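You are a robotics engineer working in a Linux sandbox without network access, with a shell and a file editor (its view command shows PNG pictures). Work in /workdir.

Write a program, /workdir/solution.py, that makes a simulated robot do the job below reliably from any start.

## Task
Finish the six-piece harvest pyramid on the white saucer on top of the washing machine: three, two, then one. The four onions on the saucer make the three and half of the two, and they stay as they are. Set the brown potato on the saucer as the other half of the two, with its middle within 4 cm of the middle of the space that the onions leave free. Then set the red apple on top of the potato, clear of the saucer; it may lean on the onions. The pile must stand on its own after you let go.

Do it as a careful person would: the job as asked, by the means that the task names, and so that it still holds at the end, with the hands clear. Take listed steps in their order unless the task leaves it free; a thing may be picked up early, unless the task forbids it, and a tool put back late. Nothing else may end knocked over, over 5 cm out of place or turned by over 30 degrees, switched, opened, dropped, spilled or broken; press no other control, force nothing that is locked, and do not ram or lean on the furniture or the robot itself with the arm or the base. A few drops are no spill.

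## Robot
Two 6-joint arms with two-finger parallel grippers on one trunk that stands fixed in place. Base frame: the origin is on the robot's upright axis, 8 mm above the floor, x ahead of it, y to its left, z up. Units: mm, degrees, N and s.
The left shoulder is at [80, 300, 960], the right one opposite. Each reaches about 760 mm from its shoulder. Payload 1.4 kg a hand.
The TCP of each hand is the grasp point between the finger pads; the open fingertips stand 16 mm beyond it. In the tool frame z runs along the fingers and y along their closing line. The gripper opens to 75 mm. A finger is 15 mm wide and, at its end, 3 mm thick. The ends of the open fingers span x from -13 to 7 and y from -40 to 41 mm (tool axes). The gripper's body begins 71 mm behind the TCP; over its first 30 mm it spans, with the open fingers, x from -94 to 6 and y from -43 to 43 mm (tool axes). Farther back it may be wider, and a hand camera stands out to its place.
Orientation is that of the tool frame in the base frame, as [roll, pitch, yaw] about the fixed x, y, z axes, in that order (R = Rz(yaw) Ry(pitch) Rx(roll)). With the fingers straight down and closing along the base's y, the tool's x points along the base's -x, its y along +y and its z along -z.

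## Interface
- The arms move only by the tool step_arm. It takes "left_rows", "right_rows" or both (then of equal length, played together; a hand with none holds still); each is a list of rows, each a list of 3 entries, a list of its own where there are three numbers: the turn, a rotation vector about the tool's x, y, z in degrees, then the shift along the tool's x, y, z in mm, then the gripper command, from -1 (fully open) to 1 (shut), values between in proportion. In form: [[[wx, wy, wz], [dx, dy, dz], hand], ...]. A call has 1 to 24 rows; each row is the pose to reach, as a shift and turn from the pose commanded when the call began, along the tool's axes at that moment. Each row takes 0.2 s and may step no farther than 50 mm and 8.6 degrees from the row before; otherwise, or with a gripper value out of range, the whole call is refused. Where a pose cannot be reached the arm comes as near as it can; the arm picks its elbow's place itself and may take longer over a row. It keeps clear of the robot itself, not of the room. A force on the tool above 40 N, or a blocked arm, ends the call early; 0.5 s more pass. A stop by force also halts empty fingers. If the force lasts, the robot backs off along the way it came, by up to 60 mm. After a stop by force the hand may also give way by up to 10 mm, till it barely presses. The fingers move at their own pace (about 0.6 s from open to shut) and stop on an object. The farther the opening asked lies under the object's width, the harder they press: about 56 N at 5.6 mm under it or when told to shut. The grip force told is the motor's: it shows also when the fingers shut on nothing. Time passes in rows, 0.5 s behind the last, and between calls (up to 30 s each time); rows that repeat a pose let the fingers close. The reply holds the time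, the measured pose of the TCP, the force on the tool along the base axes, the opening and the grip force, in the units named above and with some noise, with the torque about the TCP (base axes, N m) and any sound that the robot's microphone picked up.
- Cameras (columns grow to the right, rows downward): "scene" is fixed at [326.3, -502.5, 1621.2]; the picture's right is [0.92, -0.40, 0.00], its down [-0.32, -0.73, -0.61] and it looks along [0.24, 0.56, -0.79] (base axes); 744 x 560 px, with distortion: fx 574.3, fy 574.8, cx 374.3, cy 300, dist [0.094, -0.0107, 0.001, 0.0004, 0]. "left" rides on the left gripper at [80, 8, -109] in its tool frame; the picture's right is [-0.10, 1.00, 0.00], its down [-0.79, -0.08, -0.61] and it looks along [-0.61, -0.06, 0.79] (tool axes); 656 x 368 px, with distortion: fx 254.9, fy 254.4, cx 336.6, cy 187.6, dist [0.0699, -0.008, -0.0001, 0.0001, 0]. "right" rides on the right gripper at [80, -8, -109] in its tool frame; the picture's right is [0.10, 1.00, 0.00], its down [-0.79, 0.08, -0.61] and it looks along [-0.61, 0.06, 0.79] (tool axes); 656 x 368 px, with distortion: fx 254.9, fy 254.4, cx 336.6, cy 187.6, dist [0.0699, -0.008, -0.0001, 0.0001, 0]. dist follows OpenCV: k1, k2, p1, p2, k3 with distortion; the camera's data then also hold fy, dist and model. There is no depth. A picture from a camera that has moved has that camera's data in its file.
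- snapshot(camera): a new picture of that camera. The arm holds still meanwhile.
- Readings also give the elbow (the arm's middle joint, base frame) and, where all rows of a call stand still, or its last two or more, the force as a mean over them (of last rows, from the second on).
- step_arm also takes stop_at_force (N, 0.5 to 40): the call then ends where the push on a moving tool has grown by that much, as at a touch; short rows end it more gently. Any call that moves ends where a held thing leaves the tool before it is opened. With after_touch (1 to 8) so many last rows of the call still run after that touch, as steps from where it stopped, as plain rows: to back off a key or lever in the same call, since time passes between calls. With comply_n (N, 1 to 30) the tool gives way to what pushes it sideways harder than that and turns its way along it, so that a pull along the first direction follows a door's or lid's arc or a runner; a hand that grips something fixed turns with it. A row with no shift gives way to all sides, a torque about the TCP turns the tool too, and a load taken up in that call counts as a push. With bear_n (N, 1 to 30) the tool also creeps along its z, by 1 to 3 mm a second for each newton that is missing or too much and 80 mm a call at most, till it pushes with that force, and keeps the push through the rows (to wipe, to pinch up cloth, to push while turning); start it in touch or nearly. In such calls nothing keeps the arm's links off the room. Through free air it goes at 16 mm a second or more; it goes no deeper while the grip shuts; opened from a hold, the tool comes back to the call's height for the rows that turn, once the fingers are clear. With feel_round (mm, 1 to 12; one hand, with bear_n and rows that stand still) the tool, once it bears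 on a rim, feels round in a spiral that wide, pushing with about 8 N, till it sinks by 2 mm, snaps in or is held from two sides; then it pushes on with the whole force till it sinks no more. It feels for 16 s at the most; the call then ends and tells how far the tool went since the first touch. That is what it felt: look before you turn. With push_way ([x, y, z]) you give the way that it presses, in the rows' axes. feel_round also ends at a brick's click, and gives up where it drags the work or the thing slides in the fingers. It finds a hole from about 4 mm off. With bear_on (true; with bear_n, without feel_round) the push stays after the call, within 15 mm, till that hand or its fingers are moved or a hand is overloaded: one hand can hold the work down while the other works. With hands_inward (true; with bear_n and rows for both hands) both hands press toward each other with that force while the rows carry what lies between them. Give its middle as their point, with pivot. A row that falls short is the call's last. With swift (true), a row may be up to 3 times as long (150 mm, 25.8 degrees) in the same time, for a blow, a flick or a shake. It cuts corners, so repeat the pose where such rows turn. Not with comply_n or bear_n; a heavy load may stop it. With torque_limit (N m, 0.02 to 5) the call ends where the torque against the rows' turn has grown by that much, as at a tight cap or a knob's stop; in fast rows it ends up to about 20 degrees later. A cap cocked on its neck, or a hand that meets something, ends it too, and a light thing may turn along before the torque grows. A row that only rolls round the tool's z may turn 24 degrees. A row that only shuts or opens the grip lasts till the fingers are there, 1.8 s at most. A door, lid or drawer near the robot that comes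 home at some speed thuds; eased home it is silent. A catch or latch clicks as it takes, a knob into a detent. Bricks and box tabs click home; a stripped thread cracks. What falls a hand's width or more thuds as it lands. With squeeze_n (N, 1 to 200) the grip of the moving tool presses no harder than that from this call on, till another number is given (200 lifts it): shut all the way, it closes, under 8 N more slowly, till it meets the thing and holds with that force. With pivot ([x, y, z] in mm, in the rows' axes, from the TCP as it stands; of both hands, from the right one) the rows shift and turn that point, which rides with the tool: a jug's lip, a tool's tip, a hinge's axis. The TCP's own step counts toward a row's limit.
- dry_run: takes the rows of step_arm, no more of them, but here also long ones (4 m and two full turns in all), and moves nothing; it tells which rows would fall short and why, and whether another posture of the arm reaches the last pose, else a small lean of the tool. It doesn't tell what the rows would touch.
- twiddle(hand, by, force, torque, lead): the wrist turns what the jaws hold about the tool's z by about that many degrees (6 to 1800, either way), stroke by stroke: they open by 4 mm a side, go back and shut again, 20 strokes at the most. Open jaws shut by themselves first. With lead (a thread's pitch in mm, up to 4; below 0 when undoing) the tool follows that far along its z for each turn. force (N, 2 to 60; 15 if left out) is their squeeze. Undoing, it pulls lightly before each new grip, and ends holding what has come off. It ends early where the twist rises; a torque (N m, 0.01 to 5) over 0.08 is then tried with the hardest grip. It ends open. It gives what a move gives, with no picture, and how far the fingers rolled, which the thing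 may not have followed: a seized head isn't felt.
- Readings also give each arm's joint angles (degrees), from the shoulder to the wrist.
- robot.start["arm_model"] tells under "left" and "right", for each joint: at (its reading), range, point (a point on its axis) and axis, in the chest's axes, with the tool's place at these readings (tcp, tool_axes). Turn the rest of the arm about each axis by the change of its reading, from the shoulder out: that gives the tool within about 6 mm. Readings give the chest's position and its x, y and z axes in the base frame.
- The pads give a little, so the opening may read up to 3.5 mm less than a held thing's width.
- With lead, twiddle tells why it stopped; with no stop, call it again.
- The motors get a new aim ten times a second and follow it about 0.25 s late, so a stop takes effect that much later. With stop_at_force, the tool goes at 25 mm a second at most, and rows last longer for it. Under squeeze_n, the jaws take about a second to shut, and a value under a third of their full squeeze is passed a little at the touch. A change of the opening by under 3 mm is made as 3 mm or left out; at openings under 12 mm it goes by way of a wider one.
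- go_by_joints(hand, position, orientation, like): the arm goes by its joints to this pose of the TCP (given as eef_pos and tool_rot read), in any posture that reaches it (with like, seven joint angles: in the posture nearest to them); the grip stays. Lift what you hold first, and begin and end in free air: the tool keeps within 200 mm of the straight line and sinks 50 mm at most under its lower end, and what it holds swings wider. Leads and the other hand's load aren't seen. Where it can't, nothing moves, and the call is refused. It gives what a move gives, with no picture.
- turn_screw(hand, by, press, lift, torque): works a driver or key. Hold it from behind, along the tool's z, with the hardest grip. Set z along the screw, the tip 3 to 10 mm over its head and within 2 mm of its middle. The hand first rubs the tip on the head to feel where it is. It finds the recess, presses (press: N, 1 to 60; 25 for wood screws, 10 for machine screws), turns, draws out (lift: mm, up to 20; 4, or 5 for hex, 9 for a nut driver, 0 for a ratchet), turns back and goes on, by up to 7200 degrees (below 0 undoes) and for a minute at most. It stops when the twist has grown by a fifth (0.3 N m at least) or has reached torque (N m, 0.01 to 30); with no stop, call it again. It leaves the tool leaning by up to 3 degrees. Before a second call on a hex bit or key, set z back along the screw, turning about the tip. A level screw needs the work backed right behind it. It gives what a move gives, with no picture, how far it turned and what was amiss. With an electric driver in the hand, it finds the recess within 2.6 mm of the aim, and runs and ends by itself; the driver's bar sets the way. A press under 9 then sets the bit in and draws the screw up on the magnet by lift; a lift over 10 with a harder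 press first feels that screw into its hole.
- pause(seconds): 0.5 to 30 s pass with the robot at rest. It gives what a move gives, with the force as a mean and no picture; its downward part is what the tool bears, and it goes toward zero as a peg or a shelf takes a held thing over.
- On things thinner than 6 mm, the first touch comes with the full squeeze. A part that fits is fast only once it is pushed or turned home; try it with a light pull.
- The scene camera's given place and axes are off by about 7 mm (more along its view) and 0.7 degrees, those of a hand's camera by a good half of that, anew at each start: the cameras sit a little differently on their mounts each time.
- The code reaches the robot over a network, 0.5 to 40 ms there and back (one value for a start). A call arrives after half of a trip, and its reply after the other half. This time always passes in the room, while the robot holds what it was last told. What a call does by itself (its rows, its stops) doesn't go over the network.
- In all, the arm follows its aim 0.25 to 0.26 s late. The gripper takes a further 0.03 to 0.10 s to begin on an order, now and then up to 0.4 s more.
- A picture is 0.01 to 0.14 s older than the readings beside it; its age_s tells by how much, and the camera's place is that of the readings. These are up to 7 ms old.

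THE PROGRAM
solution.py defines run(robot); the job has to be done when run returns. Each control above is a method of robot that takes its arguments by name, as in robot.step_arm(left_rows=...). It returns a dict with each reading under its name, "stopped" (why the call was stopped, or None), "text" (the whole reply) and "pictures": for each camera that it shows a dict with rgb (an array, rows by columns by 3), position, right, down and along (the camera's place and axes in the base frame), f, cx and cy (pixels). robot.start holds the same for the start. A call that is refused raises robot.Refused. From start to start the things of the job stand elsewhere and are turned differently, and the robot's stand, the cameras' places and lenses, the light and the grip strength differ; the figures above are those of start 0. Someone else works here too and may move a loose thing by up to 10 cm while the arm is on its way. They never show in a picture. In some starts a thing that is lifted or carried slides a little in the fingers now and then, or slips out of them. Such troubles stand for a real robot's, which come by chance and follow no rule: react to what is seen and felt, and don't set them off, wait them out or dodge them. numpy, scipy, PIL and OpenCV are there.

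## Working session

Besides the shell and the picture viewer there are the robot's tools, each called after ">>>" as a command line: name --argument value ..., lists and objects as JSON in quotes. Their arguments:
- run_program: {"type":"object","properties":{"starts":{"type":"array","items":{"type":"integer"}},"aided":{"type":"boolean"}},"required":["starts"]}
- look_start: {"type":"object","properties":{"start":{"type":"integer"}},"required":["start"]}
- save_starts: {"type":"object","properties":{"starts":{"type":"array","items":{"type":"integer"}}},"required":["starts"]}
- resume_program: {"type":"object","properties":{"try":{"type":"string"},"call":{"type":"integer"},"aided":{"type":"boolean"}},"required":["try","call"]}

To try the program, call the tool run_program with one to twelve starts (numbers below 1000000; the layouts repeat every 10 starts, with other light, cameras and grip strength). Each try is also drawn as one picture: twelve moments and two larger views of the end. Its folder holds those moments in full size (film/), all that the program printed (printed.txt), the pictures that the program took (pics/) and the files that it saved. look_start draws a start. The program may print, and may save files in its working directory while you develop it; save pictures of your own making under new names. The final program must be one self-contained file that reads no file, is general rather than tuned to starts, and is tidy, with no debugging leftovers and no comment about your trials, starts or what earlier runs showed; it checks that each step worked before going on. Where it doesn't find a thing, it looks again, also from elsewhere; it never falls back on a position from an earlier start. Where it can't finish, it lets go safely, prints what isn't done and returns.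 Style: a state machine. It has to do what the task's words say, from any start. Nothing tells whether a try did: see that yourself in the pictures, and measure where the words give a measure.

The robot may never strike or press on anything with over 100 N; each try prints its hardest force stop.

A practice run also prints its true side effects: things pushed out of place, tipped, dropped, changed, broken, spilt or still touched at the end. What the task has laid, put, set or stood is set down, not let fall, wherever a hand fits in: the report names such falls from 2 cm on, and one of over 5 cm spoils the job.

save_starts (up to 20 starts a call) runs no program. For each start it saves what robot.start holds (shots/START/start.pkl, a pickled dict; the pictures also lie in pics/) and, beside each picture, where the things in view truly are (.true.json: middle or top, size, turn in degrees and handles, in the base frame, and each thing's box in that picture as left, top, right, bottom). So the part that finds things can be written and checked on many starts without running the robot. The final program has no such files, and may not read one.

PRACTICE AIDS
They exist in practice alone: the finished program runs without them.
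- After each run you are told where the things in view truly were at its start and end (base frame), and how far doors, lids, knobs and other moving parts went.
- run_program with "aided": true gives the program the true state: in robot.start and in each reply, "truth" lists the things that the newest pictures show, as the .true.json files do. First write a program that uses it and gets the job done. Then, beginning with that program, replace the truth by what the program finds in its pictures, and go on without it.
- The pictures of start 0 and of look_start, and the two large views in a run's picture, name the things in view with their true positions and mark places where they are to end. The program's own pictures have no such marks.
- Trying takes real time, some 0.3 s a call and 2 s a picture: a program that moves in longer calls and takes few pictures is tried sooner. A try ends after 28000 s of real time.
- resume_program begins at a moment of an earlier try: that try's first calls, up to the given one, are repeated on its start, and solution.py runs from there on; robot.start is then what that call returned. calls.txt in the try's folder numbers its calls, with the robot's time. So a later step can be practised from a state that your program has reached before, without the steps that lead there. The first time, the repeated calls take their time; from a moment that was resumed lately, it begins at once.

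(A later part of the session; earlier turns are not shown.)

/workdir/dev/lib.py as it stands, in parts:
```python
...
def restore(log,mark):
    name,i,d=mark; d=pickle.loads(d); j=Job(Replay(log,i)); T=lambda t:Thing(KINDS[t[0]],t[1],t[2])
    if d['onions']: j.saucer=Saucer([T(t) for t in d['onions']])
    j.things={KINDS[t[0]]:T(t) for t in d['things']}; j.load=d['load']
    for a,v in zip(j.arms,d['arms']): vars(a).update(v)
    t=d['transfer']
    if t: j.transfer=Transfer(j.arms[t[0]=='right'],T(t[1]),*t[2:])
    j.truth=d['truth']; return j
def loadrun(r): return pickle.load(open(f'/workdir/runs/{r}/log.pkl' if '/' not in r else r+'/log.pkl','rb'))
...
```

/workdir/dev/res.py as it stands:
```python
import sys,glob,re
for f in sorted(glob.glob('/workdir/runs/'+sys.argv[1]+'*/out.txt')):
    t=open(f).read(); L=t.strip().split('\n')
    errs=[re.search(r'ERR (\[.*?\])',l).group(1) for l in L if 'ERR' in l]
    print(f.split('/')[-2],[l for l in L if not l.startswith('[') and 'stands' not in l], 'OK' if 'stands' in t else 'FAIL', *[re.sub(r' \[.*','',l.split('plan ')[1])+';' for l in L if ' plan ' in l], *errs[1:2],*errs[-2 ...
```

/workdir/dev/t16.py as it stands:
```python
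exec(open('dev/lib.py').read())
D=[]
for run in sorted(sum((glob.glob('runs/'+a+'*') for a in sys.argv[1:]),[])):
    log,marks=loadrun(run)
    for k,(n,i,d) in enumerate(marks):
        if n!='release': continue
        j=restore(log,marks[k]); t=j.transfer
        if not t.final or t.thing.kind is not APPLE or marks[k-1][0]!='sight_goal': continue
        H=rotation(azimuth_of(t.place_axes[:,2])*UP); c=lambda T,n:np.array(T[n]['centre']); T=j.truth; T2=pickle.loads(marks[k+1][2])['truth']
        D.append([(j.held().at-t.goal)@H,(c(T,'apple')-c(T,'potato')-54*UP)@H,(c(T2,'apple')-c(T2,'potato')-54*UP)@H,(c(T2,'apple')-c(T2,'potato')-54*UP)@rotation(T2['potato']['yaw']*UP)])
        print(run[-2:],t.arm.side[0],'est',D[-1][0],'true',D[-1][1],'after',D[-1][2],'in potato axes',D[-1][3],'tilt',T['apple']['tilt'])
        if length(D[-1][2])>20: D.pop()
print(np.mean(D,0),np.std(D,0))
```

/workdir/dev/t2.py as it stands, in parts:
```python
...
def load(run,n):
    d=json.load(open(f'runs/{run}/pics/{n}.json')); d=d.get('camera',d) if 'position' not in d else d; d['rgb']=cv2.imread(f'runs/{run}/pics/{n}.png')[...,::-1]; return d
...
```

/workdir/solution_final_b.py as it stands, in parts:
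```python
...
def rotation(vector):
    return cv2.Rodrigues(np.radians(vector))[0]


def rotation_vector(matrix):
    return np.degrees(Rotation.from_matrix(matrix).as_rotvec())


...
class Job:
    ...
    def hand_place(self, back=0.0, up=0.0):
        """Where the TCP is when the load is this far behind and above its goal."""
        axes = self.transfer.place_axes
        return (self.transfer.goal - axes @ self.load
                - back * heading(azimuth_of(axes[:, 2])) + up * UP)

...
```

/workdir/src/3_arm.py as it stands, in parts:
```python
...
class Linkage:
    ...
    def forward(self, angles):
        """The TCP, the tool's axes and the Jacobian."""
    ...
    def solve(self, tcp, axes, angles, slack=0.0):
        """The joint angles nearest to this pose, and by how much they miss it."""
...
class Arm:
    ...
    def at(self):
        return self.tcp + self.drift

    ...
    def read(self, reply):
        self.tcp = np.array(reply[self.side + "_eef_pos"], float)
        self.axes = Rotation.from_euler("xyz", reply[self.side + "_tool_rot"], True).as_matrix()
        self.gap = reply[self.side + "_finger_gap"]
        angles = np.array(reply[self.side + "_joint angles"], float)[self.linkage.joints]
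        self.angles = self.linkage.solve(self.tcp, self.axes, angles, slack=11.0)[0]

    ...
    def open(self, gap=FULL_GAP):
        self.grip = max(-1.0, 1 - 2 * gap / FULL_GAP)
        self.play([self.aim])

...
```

>>> run_program --starts '[471260,240884,790156,352370,846611,129052,715433,563785,408997,274168,681529,993746]' --aided true

```text
start 471260: the program ran to its end; ended at 143 s after 117 calls; force stops 0; side effects: none; picture: runs/042_start471260/film.png
truly, at the start (base frame, mm): potato middle [518.0, 221.0, 872.0], turned -22.0 degrees; pot saucer middle [688.0, 53.0, 863.0], turned 1.0 degrees; apple middle [758.0, -180.0, 880.0], turned 121.0 degrees; washing machine power button middle [367.0, -215.0, 802.0], slid to -0.0 (shut 0.0, open 3.0); detergent drawer middle [418.0, 231.0, 767.0], slid to 0.0 (shut 0.0, open 140.0); washing machine start button middle [367.0, -215.0, 756.0], slid to -0.0 (shut 0.0, open 3.0); washing machine programme dial middle [349.0, 39.0, 777.0], turned to -0.0 degrees (shut 0.0, open 240.0); onion middle [704.0, 114.0, 904.0], turned 1.0 degrees; onion middle [655.0, 18.0, 904.0], turned 1.0 degrees; onion middle [710.0, 54.0, 904.0], turned 1.0 degrees; walnut middle [814.0, 221.0, 864.0], turned 1.0 degrees; onion middle [707.0, -8.0, 904.0], turned 1.0 degrees
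truly, at the end (base frame, mm): potato middle [632.0, 90.0, 900.0], turned -39.0 degrees; pot saucer middle [688.0, 53.0, 863.0], turned 1.0 degrees; apple middle [633.0, 89.0, 954.0], turned 159.0 degrees; washing machine power button middle [367.0, -215.0, 802.0], slid to -0.0 (shut 0.0, open 3.0); detergent drawer middle [418.0, 231.0, 767.0], slid to 0.0 (shut 0.0, open 140.0); washing machine start button middle [367.0, -215.0, 756.0], slid to -0.0 (shut 0.0, open 3.0); onion middle [704.0, 114.0, 904.0], turned 1.0 degrees; onion middle [655.0, 18.0, 904.0], turned 1.0 degrees
truly, parts that move: washing machine power button slides from 0 (shut) to 3 (open) mm: -0 at the start, -0 to -0 on the way, -0 at the end; detergent drawer slides from 0 (shut) to 140 (open) mm: 0 at the start, 0 to 0 on the way, 0 at the end; washing machine start button slides from 0 (shut) to 3 (open) mm: -0 at the start, -0 to -0 on the way, -0 at the end; washing machine programme dial turns from 0 (shut) to 240 (open) degrees: -0 at the start, -0 to -0 on the way, -0 at the end

start 240884: the program ran to its end; ended at 154 s after 134 calls; force stops 0; side effects: none; picture: runs/042_start240884/film.png
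truly, at the start (base frame, mm): potato middle [631.0, 272.0, 879.0], turned 45.0 degrees; pot saucer middle [660.0, 74.0, 870.0], turned 6.0 degrees; apple middle [751.0, -129.0, 887.0], turned 103.0 degrees; washing machine power button middle [457.0, -209.0, 809.0], slid to -0.0 (shut 0.0, open 3.0); detergent drawer middle [471.0, 240.0, 774.0], slid to 0.0 (shut 0.0, open 140.0); washing machine start button middle [457.0, -209.0, 763.0], slid to -0.0 (shut 0.0, open 3.0); washing machine programme dial middle [418.0, 44.0, 784.0], turned to -0.0 degrees (shut 0.0, open 240.0); onion middle [672.0, 137.0, 911.0], turned 6.0 degrees; onion middle [630.0, 37.0, 911.0], turned 6.0 degrees; onion middle [682.0, 77.0, 911.0], turned 6.0 degrees; walnut middle [772.0, 252.0, 872.0], turned 6.0 degrees; onion middle [685.0, 16.0, 911.0], turned 6.0 degrees
truly, at the end (base frame, mm): potato middle [604.0, 108.0, 907.0], turned -11.0 degrees; pot saucer middle [660.0, 74.0, 870.0], turned 6.0 degrees; apple middle [601.0, 108.0, 961.0], turned 133.0 degrees; washing machine power button middle [457.0, -209.0, 809.0], slid to -0.0 (shut 0.0, open 3.0); detergent drawer middle [471.0, 240.0, 774.0], slid to 0.0 (shut 0.0, open 140.0); washing machine start button middle [457.0, -209.0, 763.0], slid to -0.0 (shut 0.0, open 3.0); washing machine programme dial middle [418.0, 44.0, 784.0], turned to -0.0 degrees (shut 0.0, open 240.0); onion middle [672.0, 137.0, 911.0], turned 6.0 degrees; onion middle [630.0, 37.0, 911.0], turned 6.0 degrees; onion middle [682.0, 77.0, 911.0], turned 6.0 degrees
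truly, parts that move: washing machine power button slides from 0 (shut) to 3 (open) mm: -0 at the start, -0 to -0 on the way, -0 at the end; detergent drawer slides from 0 (shut) to 140 (open) mm: 0 at the start, 0 to 0 on the way, 0 at the end; washing machine start button slides from 0 (shut) to 3 (open) mm: -0 at the start, -0 to -0 on the way, -0 at the end; washing machine programme dial turns from 0 (shut) to 240 (open) degrees: -0 at the start, -0 to -0 on the way, -0 at the end

start 790156: the program ran to its end; ended at 95 s after 90 calls; force stops 0; side effects: none; picture: runs/042_start790156/film.png
truly, at the start (base frame, mm): potato middle [585.0, 197.0, 873.0], turned 12.0 degrees; pot saucer middle [522.0, -33.0, 864.0], turned -5.0 degrees; apple middle [417.0, -284.0, 881.0], turned 127.0 degrees; washing machine power button middle [358.0, -279.0, 803.0], slid to -0.0 (shut 0.0, open 3.0); washing machine start button middle [358.0, -279.0, 757.0], slid to -0.0 (shut 0.0, open 3.0); detergent drawer middle [461.0, 158.0, 768.0], slid to 0.0 (shut 0.0, open 140.0); onion middle [484.0, -64.0, 905.0], turned -5.0 degrees; washing machine programme dial middle [370.0, -24.0, 778.0], turned to -0.0 degrees (shut 0.0, open 240.0); onion middle [534.0, -96.0, 905.0], turned -5.0 degrees; onion middle [545.0, 26.0, 905.0], turned -5.0 degrees; walnut middle [666.0, 119.0, 866.0], turned -5.0 degrees; onion middle [543.0, -35.0, 905.0], turned -5.0 degrees
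truly, at the end (base frame, mm): potato middle [475.0, 10.0, 901.0], turned -32.0 degrees; pot saucer middle [522.0, -33.0, 864.0], turned -5.0 degrees; apple middle [473.0, 7.0, 955.0], turned 161.0 degrees; washing machine power button middle [358.0, -279.0, 803.0], slid to -0.0 (shut 0.0, open 3.0); onion middle [485.0, -64.0, 905.0], turned -5.0 degrees; onion middle [534.0, -96.0, 905.0], turned -5.0 degrees; washing machine start button middle [358.0, -279.0, 757.0], slid to -0.0 (shut 0.0, open 3.0); onion middle [543.0, -35.0, 905.0], turned -5.0 degrees; detergent drawer middle [461.0, 158.0, 768.0], slid to 0.0 (shut 0.0, open 140.0); onion middle [545.0, 26.0, 905.0], turned -5.0 degrees; washing machine programme dial middle [370.0, -24.0, 778.0], turned to -0.0 degrees (shut 0.0, open 240.0); walnut middle [666.0, 119.0, 866.0], turned -5.0 degrees
truly, parts that move: washing machine power button slides from 0 (shut) to 3 (open) mm: -0 at the start, -0 to -0 on the way, -0 at the end; washing machine start button slides from 0 (shut) to 3 (open) mm: -0 at the start, -0 to -0 on the way, -0 at the end; detergent drawer slides from 0 (shut) to 140 (open) mm: 0 at the start, 0 to 0 on the way, 0 at the end; washing machine programme dial turns from 0 (shut) to 240 (open) degrees: -0 at the start, -0 to -0 on the way, -0 at the end

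start 352370: the program ran to its end; ended at 139 s after 118 calls; force stops 0; side effects: none; picture: runs/042_start352370/film.png
truly, at the start (base frame, mm): potato middle [518.0, 221.0, 871.0], turned -22.0 degrees; pot saucer middle [688.0, 53.0, 862.0], turned 1.0 degrees; apple middle [758.0, -180.0, 879.0], turned 121.0 degrees; washing machine power button middle [367.0, -215.0, 801.0], slid to -0.0 (shut 0.0, open 3.0); detergent drawer middle [418.0, 231.0, 766.0], slid to 0.0 (shut 0.0, open 140.0); washing machine start button middle [367.0, -215.0, 755.0], slid to -0.0 (shut 0.0, open 3.0); washing machine programme dial middle [349.0, 39.0, 776.0], turned to -0.0 degrees (shut 0.0, open 240.0); onion middle [704.0, 114.0, 903.0], turned 1.0 degrees; onion middle [655.0, 18.0, 903.0], turned 1.0 degrees; onion middle [710.0, 54.0, 903.0], turned 1.0 degrees; walnut middle [814.0, 221.0, 864.0], turned 1.0 degrees; onion middle [707.0, -8.0, 903.0], turned 1.0 degrees
truly, at the end (base frame, mm): potato middle [634.0, 89.0, 899.0], turned -40.0 degrees; pot saucer middle [688.0, 53.0, 862.0], turned 1.0 degrees; apple middle [634.0, 91.0, 953.0], turned 148.0 degrees; washing machine power button middle [367.0, -215.0, 801.0], slid to -0.0 (shut 0.0, open 3.0); detergent drawer middle [418.0, 231.0, 766.0], slid to 0.0 (shut 0.0, open 140.0); washing machine start button middle [367.0, -215.0, 755.0], slid to -0.0 (shut 0.0, open 3.0); onion middle [704.0, 114.0, 903.0], turned 1.0 degrees; onion middle [655.0, 18.0, 903.0], turned 1.0 degrees
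truly, parts that move: washing machine power button slides from 0 (shut) to 3 (open) mm: -0 at the start, -0 to -0 on the way, -0 at the end; detergent drawer slides from 0 (shut) to 140 (open) mm: 0 at the start, 0 to 0 on the way, 0 at the end; washing machine start button slides from 0 (shut) to 3 (open) mm: -0 at the start, -0 to -0 on the way, -0 at the end; washing machine programme dial turns from 0 (shut) to 240 (open) degrees: -0 at the start, -0 to -0 on the way, -0 at the end; washer water tap turns from 0 (shut) to 90 (open) degrees: 90 at the start, 90 to 90 on the way, 90 at the end

start 846611: the program ran to its end; ended at 139 s after 117 calls; force stops 0; side effects: none; picture: runs/042_start846611/film.png
truly, at the start (base frame, mm): potato middle [586.0, 294.0, 866.0], turned -26.0 degrees; pot saucer middle [729.0, 70.0, 856.0], turned 5.0 degrees; apple middle [667.0, -155.0, 874.0], turned -34.0 degrees; detergent drawer middle [492.0, 236.0, 760.0], slid to 0.0 (shut 0.0, open 140.0); washing machine start button middle [468.0, -213.0, 750.0], slid to -0.0 (shut 0.0, open 3.0); washing machine programme dial middle [435.0, 41.0, 771.0], turned to -0.0 degrees (shut 0.0, open 240.0); onion middle [742.0, 133.0, 897.0], turned 5.0 degrees; onion middle [698.0, 34.0, 897.0], turned 5.0 degrees; onion middle [751.0, 72.0, 897.0], turned 5.0 degrees
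truly, at the end (base frame, mm): potato middle [676.0, 102.0, 893.0], turned -34.0 degrees; pot saucer middle [729.0, 70.0, 856.0], turned 5.0 degrees; apple middle [679.0, 104.0, 947.0], turned -4.0 degrees; washing machine power button middle [468.0, -213.0, 796.0], slid to -0.0 (shut 0.0, open 3.0); detergent drawer middle [492.0, 236.0, 760.0], slid to 0.0 (shut 0.0, open 140.0); washing machine start button middle [468.0, -213.0, 750.0], slid to -0.0 (shut 0.0, open 3.0); washing machine programme dial middle [435.0, 41.0, 771.0], turned to -0.0 degrees (shut 0.0, open 240.0)
truly, parts that move: detergent drawer slides from 0 (shut) to 140 (open) mm: 0 at the start, 0 to 0 on the way, 0 at the end; washing machine start button slides from 0 (shut) to 3 (open) mm: -0 at the start, -0 to -0 on the way, -0 at the end; washing machine programme dial turns from 0 (shut) to 240 (open) degrees: -0 at the start, -0 to -0 on the way, -0 at the end; washing machine power button slides from 0 (shut) to 3 (open) mm: -0 at the start, -0 to -0 on the way, -0 at the end

start 129052: the program ran to its end; ended at 98 s after 83 calls; force stops 0; side effects: none; picture: runs/042_start129052/film.png
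truly, at the start (base frame, mm): potato middle [654.0, 238.0, 880.0], turned -75.0 degrees; pot saucer middle [615.0, -2.0, 871.0], turned 6.0 degrees; apple middle [694.0, -234.0, 888.0], turned 1.0 degrees; onion middle [584.0, -40.0, 912.0], turned 6.0 degrees; onion middle [626.0, 60.0, 912.0], turned 6.0 degrees; onion middle [639.0, -61.0, 912.0], turned 6.0 degrees; walnut middle [726.0, 176.0, 872.0], turned 6.0 degrees; onion middle [636.0, 0.0, 912.0], turned 6.0 degrees
truly, at the end (base frame, mm): potato middle [565.0, 32.0, 908.0], turned -42.0 degrees; pot saucer middle [615.0, -2.0, 871.0], turned 6.0 degrees; apple middle [565.0, 29.0, 962.0], turned 28.0 degrees; onion middle [584.0, -40.0, 912.0], turned 6.0 degrees; onion middle [626.0, 60.0, 912.0], turned 6.0 degrees; onion middle [639.0, -61.0, 912.0], turned 6.0 degrees; onion middle [636.0, 0.0, 912.0], turned 6.0 degrees
truly, parts that move: washing machine programme dial turns from 0 (shut) to 240 (open) degrees: -0 at the start, -0 to -0 on the way, -0 at the end; washer water tap turns from 0 (shut) to 90 (open) degrees: 90 at the start, 90 to 90 on the way, 90 at the end

start 715433: the program ran to its end; ended at 92 s after 86 calls; force stops 0; side effects: none; picture: runs/042_start715433/film.png
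truly, at the start (base frame, mm): potato middle [513.0, 184.0, 880.0], turned -48.0 degrees; pot saucer middle [527.0, 32.0, 871.0], turned 3.0 degrees; apple middle [542.0, -165.0, 888.0], turned 4.0 degrees; washing machine power button middle [401.0, -236.0, 810.0], slid to -0.0 (shut 0.0, open 3.0); washing machine start button middle [401.0, -236.0, 764.0], slid to -0.0 (shut 0.0, open 3.0); detergent drawer middle [438.0, 212.0, 774.0], slid to 0.0 (shut 0.0, open 140.0); onion middle [542.0, 94.0, 912.0], turned 3.0 degrees; walnut middle [648.0, 204.0, 872.0], turned 3.0 degrees; washing machine programme dial middle [375.0, 18.0, 785.0], turned to -0.0 degrees (shut 0.0, open 240.0); onion middle [549.0, 33.0, 912.0], turned 3.0 degrees; onion middle [549.0, -28.0, 912.0], turned 3.0 degrees; onion middle [495.0, -4.0, 912.0], turned 3.0 degrees
truly, at the end (base frame, mm): potato middle [475.0, 68.0, 908.0], turned -32.0 degrees; pot saucer middle [527.0, 32.0, 871.0], turned 3.0 degrees; apple middle [472.0, 66.0, 962.0], turned 28.0 degrees; washing machine power button middle [401.0, -236.0, 810.0], slid to -0.0 (shut 0.0, open 3.0); onion middle [542.0, 94.0, 912.0], turned 3.0 degrees; washing machine start button middle [401.0, -236.0, 764.0], slid to -0.0 (shut 0.0, open 3.0); detergent drawer middle [438.0, 212.0, 774.0], slid to 0.0 (shut 0.0, open 140.0); onion middle [495.0, -4.0, 912.0], turned 3.0 degrees; onion middle [549.0, -28.0, 912.0], turned 3.0 degrees; onion middle [549.0, 33.0, 912.0], turned 3.0 degrees; walnut middle [648.0, 204.0, 872.0], turned 3.0 degrees
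truly, parts that move: washing machine power button slides from 0 (shut) to 3 (open) mm: -0 at the start, -0 to -0 on the way, -0 at the end; washing machine start button slides from 0 (shut) to 3 (open) mm: -0 at the start, -0 to -0 on the way, -0 at the end; detergent drawer slides from 0 (shut) to 140 (open) mm: 0 at the start, 0 to 0 on the way, 0 at the end; washing machine programme dial turns from 0 (shut) to 240 (open) degrees: -0 at the start, -0 to -0 on the way, -0 at the end

start 563785: the program ran to its end; ended at 101 s after 89 calls; force stops 0; side effects: none; picture: runs/042_start563785/film.png
truly, at the start (base frame, mm): potato middle [651.0, 202.0, 865.0], turned 179.0 degrees; pot saucer middle [655.0, -25.0, 856.0], turned 2.0 degrees; apple middle [631.0, -276.0, 873.0], turned 29.0 degrees; washing machine power button middle [421.0, -291.0, 795.0], slid to -0.0 (shut 0.0, open 3.0); washing machine start button middle [421.0, -291.0, 749.0], slid to -0.0 (shut 0.0, open 3.0); detergent drawer middle [471.0, 155.0, 759.0], slid to 0.0 (shut 0.0, open 140.0); washing machine programme dial middle [402.0, -37.0, 770.0], turned to -0.0 degrees (shut 0.0, open 240.0); onion middle [622.0, -60.0, 897.0], turned 2.0 degrees; onion middle [674.0, -85.0, 897.0], turned 2.0 degrees; onion middle [671.0, 36.0, 897.0], turned 2.0 degrees; onion middle [677.0, -24.0, 897.0], turned 2.0 degrees; walnut middle [780.0, 143.0, 857.0], turned 2.0 degrees
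truly, at the end (base frame, mm): potato middle [606.0, 10.0, 893.0], turned 162.0 degrees; pot saucer middle [655.0, -25.0, 856.0], turned 2.0 degrees; apple middle [605.0, 10.0, 947.0], turned 54.0 degrees; washing machine power button middle [421.0, -291.0, 795.0], slid to -0.0 (shut 0.0, open 3.0); washing machine start button middle [421.0, -291.0, 749.0], slid to -0.0 (shut 0.0, open 3.0); detergent drawer middle [471.0, 155.0, 759.0], slid to 0.0 (shut 0.0, open 140.0); onion middle [622.0, -60.0, 897.0], turned 2.0 degrees; washing machine programme dial middle [402.0, -37.0, 770.0], turned to -0.0 degrees (shut 0.0, open 240.0); onion middle [674.0, -85.0, 897.0], turned 2.0 degrees
truly, parts that move: washing machine power button slides from 0 (shut) to 3 (open) mm: -0 at the start, -0 to -0 on the way, -0 at the end; washing machine start button slides from 0 (shut) to 3 (open) mm: -0 at the start, -0 to -0 on the way, -0 at the end; detergent drawer slides from 0 (shut) to 140 (open) mm: 0 at the start, 0 to 0 on the way, 0 at the end; washing machine programme dial turns from 0 (shut) to 240 (open) degrees: -0 at the start, -0 to -0 on the way, -0 at the end

start 408997: the program ran to its end; ended at 160 s after 124 calls; force stops 0; side effects: none; picture: runs/042_start408997/film.png
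truly, at the start (base frame, mm): potato middle [641.0, 107.0, 881.0], turned -118.0 degrees; pot saucer middle [546.0, -164.0, 872.0], turned -6.0 degrees; apple middle [642.0, -326.0, 889.0], turned 163.0 degrees; washing machine power button middle [348.0, -305.0, 811.0], slid to -0.0 (shut 0.0, open 3.0); washing machine start button middle [348.0, -305.0, 765.0], slid to -0.0 (shut 0.0, open 3.0); onion middle [508.0, -195.0, 913.0], turned -6.0 degrees; onion middle [557.0, -227.0, 913.0], turned -6.0 degrees; detergent drawer middle [455.0, 131.0, 776.0], slid to 0.0 (shut 0.0, open 140.0); onion middle [568.0, -167.0, 913.0], turned -6.0 degrees; onion middle [570.0, -106.0, 913.0], turned -6.0 degrees; washing machine programme dial middle [363.0, -50.0, 786.0], turned to -0.0 degrees (shut 0.0, open 240.0); walnut middle [692.0, -13.0, 874.0], turned -6.0 degrees
truly, at the end (base frame, mm): potato middle [504.0, -120.0, 909.0], turned 157.0 degrees; pot saucer middle [546.0, -164.0, 872.0], turned -6.0 degrees; apple middle [508.0, -121.0, 963.0], turned -175.0 degrees; onion middle [508.0, -195.0, 913.0], turned -6.0 degrees; washing machine power button middle [348.0, -305.0, 811.0], slid to -0.0 (shut 0.0, open 3.0); onion middle [557.0, -227.0, 913.0], turned -6.0 degrees; onion middle [568.0, -167.0, 913.0], turned -6.0 degrees; washing machine start button middle [348.0, -305.0, 765.0], slid to -0.0 (shut 0.0, open 3.0); onion middle [570.0, -106.0, 913.0], turned -6.0 degrees; detergent drawer middle [455.0, 131.0, 776.0], slid to 0.0 (shut 0.0, open 140.0); washing machine programme dial middle [363.0, -50.0, 786.0], turned to -0.0 degrees (shut 0.0, open 240.0)
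truly, parts that move: washing machine power button slides from 0 (shut) to 3 (open) mm: -0 at the start, -0 to -0 on the way, -0 at the end; washing machine start button slides from 0 (shut) to 3 (open) mm: -0 at the start, -0 to -0 on the way, -0 at the end; detergent drawer slides from 0 (shut) to 140 (open) mm: 0 at the start, 0 to 0 on the way, 0 at the end; washing machine programme dial turns from 0 (shut) to 240 (open) degrees: -0 at the start, -0 to -0 on the way, -0 at the end

start 274168: the program ran to its end; ended at 148 s after 126 calls; force stops 0; side effects: none; picture: runs/042_start274168/film.png
truly, at the start (base frame, mm): potato middle [756.0, 345.0, 864.0], turned -10.0 degrees; pot saucer middle [736.0, 99.0, 855.0], turned 6.0 degrees; apple middle [729.0, -133.0, 872.0], turned 106.0 degrees; washing machine power button middle [424.0, -198.0, 794.0], slid to -0.0 (shut 0.0, open 3.0); detergent drawer middle [436.0, 251.0, 759.0], slid to 0.0 (shut 0.0, open 140.0); washing machine start button middle [424.0, -198.0, 748.0], slid to -0.0 (shut 0.0, open 3.0); washing machine programme dial middle [384.0, 55.0, 769.0], turned to -0.0 degrees (shut 0.0, open 240.0); onion middle [748.0, 162.0, 896.0], turned 6.0 degrees; onion middle [706.0, 62.0, 896.0], turned 6.0 degrees; onion middle [758.0, 102.0, 896.0], turned 6.0 degrees; onion middle [761.0, 41.0, 896.0], turned 6.0 degrees
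truly, at the end (base frame, mm): potato middle [682.0, 136.0, 892.0], turned -36.0 degrees; pot saucer middle [737.0, 99.0, 855.0], turned 6.0 degrees; apple middle [681.0, 137.0, 946.0], turned 137.0 degrees; washing machine power button middle [424.0, -198.0, 794.0], slid to -0.0 (shut 0.0, open 3.0); detergent drawer middle [436.0, 251.0, 759.0], slid to 0.0 (shut 0.0, open 140.0); washing machine start button middle [424.0, -198.0, 748.0], slid to -0.0 (shut 0.0, open 3.0); washing machine programme dial middle [384.0, 55.0, 769.0], turned to -0.0 degrees (shut 0.0, open 240.0)
truly, parts that move: washing machine power button slides from 0 (shut) to 3 (open) mm: -0 at the start, -0 to -0 on the way, -0 at the end; detergent drawer slides from 0 (shut) to 140 (open) mm: 0 at the start, 0 to 0 on the way, 0 at the end; washing machine start button slides from 0 (shut) to 3 (open) mm: -0 at the start, -0 to -0 on the way, -0 at the end; washing machine programme dial turns from 0 (shut) to 240 (open) degrees: -0 at the start, -0 to -0 on the way, -0 at the end; washer water tap turns from 0 (shut) to 90 (open) degrees: 90 at the start, 90 to 90 on the way, 90 at the end

start 681529: the program ran to its end; ended at 101 s after 90 calls; force stops 0; side effects: none; picture: runs/042_start681529/film.png
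truly, at the start (base frame, mm): potato middle [453.0, 215.0, 874.0], turned -114.0 degrees; pot saucer middle [550.0, 43.0, 864.0], turned 1.0 degrees; apple middle [495.0, -128.0, 882.0], turned 157.0 degrees; washing machine power button middle [376.0, -307.0, 804.0], slid to -0.0 (shut 0.0, open 3.0); washing machine start button middle [376.0, -307.0, 758.0], slid to -0.0 (shut 0.0, open 3.0); detergent drawer middle [428.0, 139.0, 768.0], slid to 0.0 (shut 0.0, open 140.0); onion middle [567.0, 104.0, 905.0], turned 1.0 degrees; washing machine programme dial middle [359.0, -52.0, 778.0], turned to -0.0 degrees (shut 0.0, open 240.0); walnut middle [676.0, 211.0, 866.0], turned 1.0 degrees; onion middle [572.0, 44.0, 905.0], turned 1.0 degrees; onion middle [517.0, 8.0, 905.0], turned 1.0 degrees; onion middle [570.0, -17.0, 905.0], turned 1.0 degrees
truly, at the end (base frame, mm): potato middle [496.0, 76.0, 901.0], turned 169.0 degrees; pot saucer middle [550.0, 43.0, 864.0], turned 1.0 degrees; apple middle [494.0, 72.0, 955.0], turned 175.0 degrees; washing machine power button middle [376.0, -307.0, 804.0], slid to -0.0 (shut 0.0, open 3.0); onion middle [567.0, 104.0, 905.0], turned 1.0 degrees; washing machine start button middle [376.0, -307.0, 758.0], slid to -0.0 (shut 0.0, open 3.0); detergent drawer middle [428.0, 139.0, 768.0], slid to 0.0 (shut 0.0, open 140.0); onion middle [517.0, 8.0, 905.0], turned 1.0 degrees; onion middle [572.0, 44.0, 905.0], turned 1.0 degrees; onion middle [570.0, -18.0, 905.0], turned 1.0 degrees; walnut middle [676.0, 211.0, 866.0], turned 1.0 degrees
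truly, parts that move: washing machine power button slides from 0 (shut) to 3 (open) mm: -0 at the start, -0 to -0 on the way, -0 at the end; washing machine start button slides from 0 (shut) to 3 (open) mm: -0 at the start, -0 to -0 on the way, -0 at the end; detergent drawer slides from 0 (shut) to 140 (open) mm: 0 at the start, 0 to 0 on the way, 0 at the end; washing machine programme dial turns from 0 (shut) to 240 (open) degrees: -0 at the start, -0 to -0 on the way, -0 at the end

start 993746: the program ran to its end; ended at 94 s after 87 calls; force stops 0; side effects: none; picture: runs/042_start993746/film.png
truly, at the start (base frame, mm): potato middle [585.0, 197.0, 873.0], turned 12.0 degrees; pot saucer middle [522.0, -33.0, 864.0], turned -5.0 degrees; apple middle [417.0, -284.0, 881.0], turned 127.0 degrees; washing machine power button middle [358.0, -279.0, 803.0], slid to -0.0 (shut 0.0, open 3.0); washing machine start button middle [358.0, -279.0, 757.0], slid to -0.0 (shut 0.0, open 3.0); detergent drawer middle [461.0, 158.0, 767.0], slid to 0.0 (shut 0.0, open 140.0); onion middle [484.0, -64.0, 905.0], turned -5.0 degrees; washing machine programme dial middle [370.0, -24.0, 778.0], turned to -0.0 degrees (shut 0.0, open 240.0); onion middle [534.0, -96.0, 905.0], turned -5.0 degrees; onion middle [545.0, 26.0, 905.0], turned -5.0 degrees; walnut middle [666.0, 119.0, 865.0], turned -5.0 degrees; onion middle [543.0, -35.0, 905.0], turned -5.0 degrees
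truly, at the end (base frame, mm): potato middle [476.0, 11.0, 901.0], turned -36.0 degrees; pot saucer middle [522.0, -33.0, 864.0], turned -5.0 degrees; apple middle [472.0, 10.0, 955.0], turned 162.0 degrees; washing machine power button middle [358.0, -279.0, 803.0], slid to -0.0 (shut 0.0, open 3.0); onion middle [485.0, -64.0, 905.0], turned -5.0 degrees; onion middle [534.0, -96.0, 905.0], turned -5.0 degrees; washing machine start button middle [358.0, -279.0, 757.0], slid to -0.0 (shut 0.0, open 3.0); onion middle [544.0, -35.0, 905.0], turned -5.0 degrees; detergent drawer middle [461.0, 158.0, 767.0], slid to 0.0 (shut 0.0, open 140.0); onion middle [545.0, 26.0, 905.0], turned -5.0 degrees; washing machine programme dial middle [370.0, -24.0, 778.0], turned to -0.0 degrees (shut 0.0, open 240.0); walnut middle [666.0, 119.0, 865.0], turned -5.0 degrees
truly, parts that move: washing machine power button slides from 0 (shut) to 3 (open) mm: -0 at the start, -0 to -0 on the way, -0 at the end; washing machine start button slides from 0 (shut) to 3 (open) mm: -0 at the start, -0 to -0 on the way, -0 at the end; detergent drawer slides from 0 (shut) to 140 (open) mm: 0 at the start, 0 to 0 on the way, 0 at the end; washing machine programme dial turns from 0 (shut) to 240 (open) degrees: -0 at the start, -0 to -0 on the way, -0 at the end
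```

```bash
cd /workdir && grep -c SIGHT_LEAD solution.py; python3 dev/t16.py 042; python3 dev/t16.py 041 042 | tail -7;  python3 dev/res.py 042 | cut -c1-300
```

```text
0
52 r est [ 0.8 -0.5 -3.1] true [-1.6 -2.6  0. ] after [-1.6 -2.6  0. ] in potato axes [ 2.  -2.2  0. ] tilt 0
84 l est [ 2.1  1.2 -4.1] true [-2.8 -0.9  0. ] after [-2.8 -0.9  0. ] in potato axes [-2.9 -0.6  0. ] tilt 1
68 l est [ 1.4 -0.1 -2. ] true [-1.7 -1.4  0. ] after [-1.2  0.7  0. ] in potato axes [-1.4  0.2  0. ] tilt 2
70 l est [ 1.9  0.4 -1.2] true [-0.7  1.9  0. ] after [-0.7  1.9  0. ] in potato axes [-1.3  1.5  0. ] tilt 50
97 r est [ 1.8  0.7 -1.8] true [ 3.6 -2.1  0. ] after [ 3.6 -2.1  0. ] in potato axes [-4.1 -0.6  0. ] tilt 0
60 l est [ 1.9  1.6 -2.4] true [ 0.4 -0.9  0. ] after [ 1.3 -0.6  0. ] in potato axes [ 1.4 -0.1  0. ] tilt 0
85 r est [ 1.2  2.1 -3.7] true [-0.9  0.5  0. ] after [-0.9  0.5  0. ] in potato axes [1.  0.3 0. ] tilt 0
29 r est [-3.8 -0.3 -2.8] true [-4.1 -1.8  1. ] after [-4.1 -1.8  0. ] in potato axes [1.2 4.3 0. ] tilt 1
33 r est [-0.4 -0.3 -1.4] true [-2.2  0.6  0. ] after [-3.6  0.5  0. ] in potato axes [-1.5 -3.3  0. ] tilt 1
56 r est [ 1.4  0.1 -2.2] true [-3.4 -1.2  0. ] after [-3.4 -1.2  0. ] in potato axes [-0.1 -3.6  0. ] tilt 0
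11 l est [ 2.6  3.  -2.7] true [1.9 3.8 1. ] after [2.2 2.9 0. ] in potato axes [1.4 3.3 0. ] tilt 0
46 r est [ 0.9  0.5 -2.3] true [-3.8  1.6  0. ] after [-3.8  1.6  0. ] in potato axes [-2.6 -3.2  0. ] tilt 0
[[ 1.   0.7 -2.5]
 [-1.3 -0.2  0.2]
 [-1.3 -0.1  0. ]
 [-0.6 -0.3  0. ]] [[1.6 1.  0.8]
 [2.2 1.8 0.4]
 [2.4 1.6 0. ]
 [1.9 2.4 0. ]]
[[ 0.8  0.8 -2.6]
 [-1.5 -0.5  0.1]
 [-1.5 -0.4  0. ]
 [-0.5 -0.8  0. ]] [[1.9 1.  1.1]
 [2.9 1.9 0.3]
 [2.9 1.8 0. ]
 [2.6 2.6 0. ]]
042_start129052 [] OK left potato tilt 55 az -48 -> -22; right apple tilt 51 az 4 -> 31; [-1.6 -1.2  4. ] [ 2.7  3.9 -2.7]
042_start240884 [] OK left potato tilt 46 az 38 -> -18; right apple tilt 60 az 15 -> 31; left apple tilt 46 az -35 -> -18; [ 3.2 -4.5 -2.2] [ 5.1  0.1 -3. ]
042_start274168 [] OK left potato tilt 55 az 5 -> -22; right apple tilt 60 az 16 -> 32; left apple tilt 60 az -27 -> -14; [ 1.5 -2.3  0.7] [ 5.5  1.7 -2.2]
042_start352370 [] OK left potato tilt 51 az -12 -> -29; right apple tilt 60 az 9 -> 34; left apple tilt 55 az -35 -> -21; [ 3.4 -1.  -4.3] [ 1.7 -2.5 -2.6]
042_start408997 ['Setback: the potato seems to have moved', 'Setback: the apple seems to have moved'] OK left potato tilt 55 az -61 -> -5; left potato tilt 55 az 27 -> -29; left potato tilt 51 az -29 -> -37; right apple tilt 46 az -7 -> 16; right apple tilt 46 az -7 -> 16; [ 0.9  4.2 -1.5] [-1.5  2.
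042_start471260 [] OK left potato tilt 46 az -13 -> -30; right apple tilt 60 az 10 -> 35; left apple tilt 55 az -33 -> -22; [ 4.5 -0.8 -4. ] [ 2.7  1.4 -2.4]
042_start563785 [] OK left potato tilt 51 az -12 -> -29; right apple tilt 60 az 1 -> 27; [ 0.8 -1.2 -0.2] [ 2.8  2.  -1.3]
042_start681529 [] OK left potato tilt 40 az 50 -> -27; right apple tilt 46 az 20 -> 39; [ 3.9 -1.2 -0.3] [ 3.2  4.6 -2.6]
042_start715433 [] OK left potato tilt 40 az -39 -> -22; right apple tilt 40 az 15 -> 41; [ 2.  -3.7  1.4] [ 3.1  1.  -2. ]
042_start790156 [] OK left potato tilt 40 az 13 -> -36; right apple tilt 40 az 2 -> 36; [ 2.1 -3.  -1.2] [ 5.7  4.2 -2.7]
042_start846611 [] OK left potato tilt 55 az -11 -> -18; right apple tilt 51 az 13 -> 31; left apple tilt 60 az -31 -> -19; [ 2.4 -0.9 -0.8] [ 1.5  0.1 -2.4]
042_start993746 [] OK left potato tilt 40 az 13 -> -35; right apple tilt 40 az 2 -> 37; [ 3.  -3.3 -0.3] [ 6.5  4.1 -2.2]
```

```bash
cd /workdir && sed -n '11,22p' runs/042_start352370/out.txt | cut -c1-210; cat > dev/t27.py <<'E'
exec(open('dev/lib.py').read())
for run in sorted(sum((glob.glob('runs/'+a+'*') for a in sys.argv[1:]),[])):
    try: log,marks=loadrun(run)
    except Exception: continue
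    for k,(n,i,d) in enumerate(marks):
        if n!='release' or k+1>=len(marks): continue
        j=restore(log,marks[k]); t=j.transfer; nm=t.thing.kind.name
        if t.final or nm not in j.truth or not t.arm.holding: continue
        ish=max(m for m in range(i) if 'squeeze_n' in log[m][1])
        g=lambda m:next((x for x in log[m][2].get('truth',[]) if x['name']==nm),None)
        print(run[5:],nm,'load',j.load,'gap',t.arm.gap,' '.join(('|' if m==i else '')+(f"{g(m)['tilt']}@{g(m)['centre'][2]-g(ish)['centre'][2]:.0f}" if g(m) else '-') for m in range(ish,i+2) if log[m][0]=='step_arm'))
E
python3 dev/t27.py 018 020 027 029 041 042
```

```text
[56 t60] survey 3 saucer [689.7  39.7 882. ] apple [  66.1 -226.8   31.3] y0 potato [-52.3  33.7  49.6] y149 nut [119.5 159.3  14.5] y0  TRUE p [-54.  36.  51.] y-39 t0 a [  70. -233.   31.] y121 t0 [-2.2 -0.8 
[56 t60] plan right apple tilt 60 az 9 -> 34 [520.3   9.8 885. ] False
[61 t76] approach drift [ -1.3 -13.4   1. ] load [ 3.2 -0.2  4. ] gap 75.0 q3 60  TRUE p [-54.  36.  51.] y-39 t0 a [  70. -233.   31.] y121 t0
[65 t80] grasp drift [ -1.3 -13.4   1. ] load [1.7 0.5 4.1] gap 62.7 q3 35  TRUE p [-54.  36.  51.] y-39 t0 a [  69. -234.   32.] y121 t0
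[67 t86] carry drift [ -1.3 -13.4   1. ] load [1.7 0.5 4.1] gap 62.7 q3 100  TRUE p [-54.  36.  51.] y-39 t0 a [-162.  -37.   51.] y146 t2
[72 t89]   touch True [-0.7 -0.4 18.5]
[72 t89] lower drift [ -1.3 -13.4   1. ] load [1.7 0.5 4.1] gap 62.7 q3 101  TRUE p [-54.  36.  51.] y-39 t0 a [-164.  -37.   48.] y146 t2
[75 t93] release drift [ -1.3 -13.4   1. ] load [1.7 0.5 4.1] gap 74.7 q3 113  TRUE p [-54.  36.  51.] y-39 t0 a [-173.  -67.   31.] y134 t51
[79 t97] survey 3 saucer [689.4  39.2 882.4] potato [-51.7  34.7  48.4] y150 apple [-167.   -66.3   30.3] y0 nut [119.5 159.6  14.6] y0  TRUE p [-54.  36.  51.] y-39 t0 a [-173.  -67.   31.] y134 t51 [-2.2 -0.8
[79 t97] plan left apple tilt 55 az -35 -> -21 [637.7  73.9 956.9] True
[84 t106] approach drift [ 9.4 -1.1 -6.6] load [1.7 0.5 4.1] gap 74.7 q3 107  TRUE p [-54.  36.  51.] y-39 t0 a [-173.  -67.   31.] y134 t51
[89 t111] grasp drift [ 9.4 -1.1 -6.6] load [ 3.5 -2.6  3.4] gap 65.4 q3 99  TRUE p [-54.  36.  51.] y-39 t0 a [-174.  -68.   31.] y134 t51
018_start64 apple load [ 5.7 -0.9  3.2] gap 66.7 0@0 3@1 4@2 1@17 1@20 1@13 1@10 1@10 1@6 1@4 1@3 1@0 1@0 1@0 1@0 1@1 1@1 |0@0 0@0
018_start71 apple load [ 0.4 -0.9  4.8] gap 66.9 0@0 3@24 1@16 1@16 0@14 0@14 0@13 0@9 0@9 1@4 0@2 0@0 0@0 1@0 1@0 1@0 |0@0 0@0
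018_start78 apple load [ 1.8 -0.3  7. ] gap 67.0 0@0 3@13 1@23 1@22 1@18 1@18 1@18 1@9 1@9 1@9 1@5 1@2 1@2 1@0 1@0 1@0 1@0 |0@0 0@0
020_start80 apple load [-4.6 -0.2  2.1] gap 63.0 0@0 4@14 2@28 1@18 0@16 0@13 0@11 0@8 0@4 1@4 1@1 1@0 1@0 1@0 1@0 |0@0 0@0
027_start89598 apple load [-0.2 -0.3  5.1] gap 66.7 0@0 3@23 0@20 0@18 1@16 1@17 1@16 1@15 1@14 1@13 0@10 1@3 0@2 0@1 0@0 1@0 1@0 1@0 |0@0 0@0
029_start89598 apple load [ 1.3 -0.   6. ] gap 66.7 0@0 3@16 1@22 1@22 1@19 0@19 0@18 1@15 1@15 0@11 0@9 0@6 1@2 1@1 0@0 0@0 1@0 0@0 0@0 |0@0 0@0
029_start983354 apple load [ 5.8 -1.7  2.4] gap 63.1 0@0 2@1 4@1 1@16 1@18 1@13 1@12 1@10 1@7 1@4 1@2 1@0 1@0 1@0 1@0 1@0 |0@0 0@0
041_start185337 potato load [-5.4  2.4  3.3] gap 50.7 0@0 7@4 6@2 5@1 4@1 3@0 3@0 |0@0 0@0
041_start240884 apple load [ 5.3 -0.9  3.4] gap 64.7 0@0 1@0 6@1 3@10 2@22 2@18 2@15 2@10 3@7 3@2 3@2 3@1 3@1 3@1 2@1 2@1 |0@0 0@0
041_start553901 apple load [ 0.4 -1.1  4.5] gap 66.8 0@0 3@23 2@18 1@17 1@14 1@13 2@8 2@5 1@6 1@2 1@2 1@1 1@1 1@1 0@0 1@0 1@0 |0@0 0@0
041_start604728 apple load [ 1.  -0.   4.7] gap 66.9 0@0 3@15 1@18 1@19 1@18 1@18 1@18 1@16 1@14 1@9 1@7 1@5 1@2 1@0 1@0 1@0 1@0 0@0 0@0 0@0 |0@0 0@0
042_start240884 apple load [ 5.  -1.   0.1] gap 66.3 0@0 2@0 5@0 2@9 2@13 1@16 2@9 1@8 1@7 1@6 1@6 1@6 1@2 1@-1 1@-1 1@-1 1@-1 1@-1 |0@-1 0@-1
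042_start274168 apple load [-3.  -0.1  4.9] gap 66.3 0@0 2@22 1@19 1@18 1@18 1@16 1@18 1@18 1@10 1@8 1@5 1@1 1@1 1@0 1@0 2@1 2@1 |0@0 0@0
042_start352370 apple load [1.7 0.5 4.1] gap 62.7 0@0 4@17 2@19 2@18 1@20 1@20 1@20 2@16 |49@0 51@-1
042_start408997 potato load [2.8 1.5 2.6] gap 50.8 0@0 6@3 4@1 4@1 3@1 2@1 2@1 |0@0 0@0
042_start471260 apple load [6.4 0.  4.7] gap 62.5 0@0 2@19 2@21 1@17 1@18 1@15 2@10 1@11 1@5 1@5 1@2 1@1 1@1 1@0 0@0 0@0 |0@0 0@0
042_start846611 apple load [-0.1 -1.6  4.4] gap 66.9 0@0 3@24 2@15 1@19 1@16 1@13 2@11 2@8 1@5 1@3 2@1 1@0 1@0 1@0 1@0 1@0 1@0 1@0 |0@0 0@0
```

```bash
cd /workdir && cat dev/t5.py; python3 - <<'E'
exec(open('/workdir/dev/lib.py').read())
log,marks=loadrun('042_start352370')
for i in list(range(66,75)):
    n,kw,r=log[i]
    if n=='step_arm' and 'right_rows' in kw:
        A=Rotation.from_euler('xyz',r['right_tool_rot'],True).as_matrix()
        print(i,r['t'],len(kw['right_rows']),A@kw['right_rows'][-1][1],np.array(kw['right_rows'][-1][0]),r['right_eef_pos'],r['right_tool_rot'][1],r['right_joint angles'][1:5],r['right_contact_force'],r['right_wrist_torque'])
E
```

```text
exec(open('dev/lib.py').read())
for run in sorted(glob.glob('runs/'+sys.argv[1]+'*')):
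    log,marks=loadrun(run)
    for k,(name,i0,d) in enumerate(marks):
        if name!='lower': continue
        d=pickle.loads(d); side=d['transfer'][0]; thing=d['transfer'][1][0]
        if len(sys.argv)>2 and thing!=sys.argv[2] or not d['transfer'][-1]: continue
        out=[]; rest={'apple':91,'potato':37}[thing]; t0=np.degrees(np.arccos(-d['transfer'][4][2,2]))
        i=i0
        while i<len(log) and len(out)<40:
            n,kw,r=log[i]; i+=1
            if n!='step_arm' or side+'_rows' not in kw: continue
            R=Rotation.from_euler('xyz',r[side+'_tool_rot'],True).as_matrix(); T={t['name']:t for t in r['truth']}
            rows=kw[side+'_rows']; z=r[side+'_eef_pos'][2]
            out.append(f"{(R@rows[-1][1])[2]:.0f}:{T[thing]['centre'][2]-d['truth']['pot saucer']['centre'][2]-rest:.0f}/{np.degrees(np.arccos(-R[2,2]))-t0:.1f}" if thing in T else '?')
            if rows[-1][2]<1: out[-1]+=f' OPEN dz {z-zl:.1f}'; break
            if len(rows)>2 and len(out)>4: break
            zl=z
        print(run[-2:],thing[0],' '.join(out))
66 81.5 4 [-9.6 -1.4 49.9] [-0.  -0.4  0. ] [737.1, -177.0, 907.9] 56.8 [64.9, 0.0, 37.9, 20.4] [2.3, 0.0, -2.2] [0.04, -0.13, 0.0]
67 85.6 18 [-280.6   91.6    2.9] [-21.7  -2.6 -12. ] [520.6, 21.5, 910.0] 58.4 [30.7, 0.0, 99.8, -8.9] [4.5, 3.2, -1.7] [-0.06, 0.06, 0.06]
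68 86.3 1 [-1.6  0.5 -2.4] [-0.6 -0.3 -0.4] [518.6, 20.3, 909.0] 58.8 [30.3, 0.0, 101.1, -10.2] [0.1, 1.1, -2.2] [-0.05, 0.15, -0.08]
69 87.1 1 [ 4.1  1.7 -8.6] [ 0.6  0.5 -0. ] [520.0, 21.9, 910.3] 59.3 [30.4, 0.0, 100.9, -10.7] [-4.0, -3.5, -0.5] [-0.04, 0.05, 0.0]
70 87.8 1 [-0.4 -0.6 -2.5] [ 0.  0. -0.] [520.7, 22.5, 909.6] 59.4 [30.6, 0.0, 100.9, -10.9] [-3.4, -2.4, -0.3] [-0.01, 0.07, 0.0]
71 88.5 1 [-1.1 -1.2 -2.4] [ 0.  0. -0.] [521.8, 23.4, 910.4] 60.0 [30.7, 0.0, 101.1, -11.8] [0.8, 0.8, 0.4] [-0.02, 0.08, 0.01]
72 89.3 1 [-3.7 -3.9 -6.1] [0.2 2.  0.2] [519.0, 20.9, 906.0] 58.8 [30.7, 0.0, 101.1, -10.7] [0.5, 0.4, 0.2] [0.0, -0.02, -0.01]
73 90.2 1 [0. 0. 0.] [-0.  0. -0.] [519.5, 20.7, 906.2] 58.9 [30.7, 0.0, 101.1, -10.7] [-0.2, -0.4, 0.2] [-0.1, 0.12, 0.02]
74 92.3 8 [-47.7 -31.8  33.2] [0.  0.4 0.3] [476.2, -7.9, 941.1] 59.8 [17.0, 0.0, 113.2, -10.0] [4.2, 2.1, -0.4] [0.05, -0.04, 0.06]
```

```bash
cd /workdir && cat > dev/t28.py <<'E'
exec(open('dev/lib.py').read())
OUT=[]
for run in sorted(sum((glob.glob('runs/'+a+'*') for a in sys.argv[1:]),[])):
    try: log,marks=loadrun(run)
    except Exception: continue
    for k,(n,i,d) in enumerate(marks):
        if n!='lower' or k+2>=len(marks): continue
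        j=restore(log,marks[k]); t=j.transfer; nm=t.thing.kind.name; arm=t.arm; s=arm.side
        if nm not in j.truth: continue
        nxt=[m for m in marks[k+1:k+4] if m[0]=='survey']
        if not nxt: continue
        rest=pickle.loads(nxt[0][2])['truth'][nm]['centre'][2]
        rows=[]
        for m in range(i,marks[k+1][1]):
            c,kw,r=log[m]
            if c!='step_arm' or s+'_rows' not in kw: continue
            w,dv,_=kw[s+'_rows'][-1]; o,A,_=arm.linkage.forward(arm.aim)
            arm.aim,_=arm.linkage.solve(o+A@dv,A@rotation(w),arm.aim,slack=11); z0=arm.tcp[2]; arm.read(r)
            T=next((x for x in r.get('truth',[]) if x['name']==nm),None)
            rows.append([T['centre'][2]-rest if T else np.nan,z0-arm.tcp[2],-rotation_vector(t.place_axes.T@arm.axes)[1],*(arm.aim-arm.angles)[1:4],(np.array(r[s+'_wrist_torque'])@arm.axes)[1],r[s+'_contact_force'][2],arm.at[2]-j.hand_place()[2],(A@dv)[2]])
        OUT.append((run,nm,t.final,np.degrees(np.arccos(-t.pick_axes[2,2])),np.array(rows)))
pickle.dump(OUT,open('dev/touch.pkl','wb')); print(len(OUT))
E
python3 dev/t28.py 018 020 021 022 025 027 029 041 042; python3 - <<'E'
import pickle,numpy as np,cv2
O=pickle.load(open('/workdir/dev/touch.pkl','rb'))
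im=np.full((800,1400,3),255,np.uint8)
def pt(p,x,y,c): cv2.circle(im,(int(p%3*460+20+x),int(p//3*400+300-y)),2,c,-1)
for run,nm,fin,tilt,R in O:
    st=0
    for r in R[:-1]:
        st=0 if r[1]>1.25 else st+1
        c=(0,0,255) if r[0]>2 else (0,160,0) if r[0]<=1 else (255,0,0)
        x=min(st,8)*50+np.random.rand()*15+(18 if r[0]<=1 else 0); o=0 if nm=='apple' else 3
        pt(o,x,r[2]*80,c); pt(o+1,x,(r[5]-R[0,5])*80,c); pt(o+2,x,r[7]*20+100,c)
for p in range(6):
    for y in range(-80,290,80): cv2.line(im,(p%3*460+20,p//3*400+300-y),(p%3*460+450,p//3*400+300-y),(200,200,200) if y else (0,0,0))
cv2.imwrite('/workdir/pics/a.png',im)
E
```

```text
134
```

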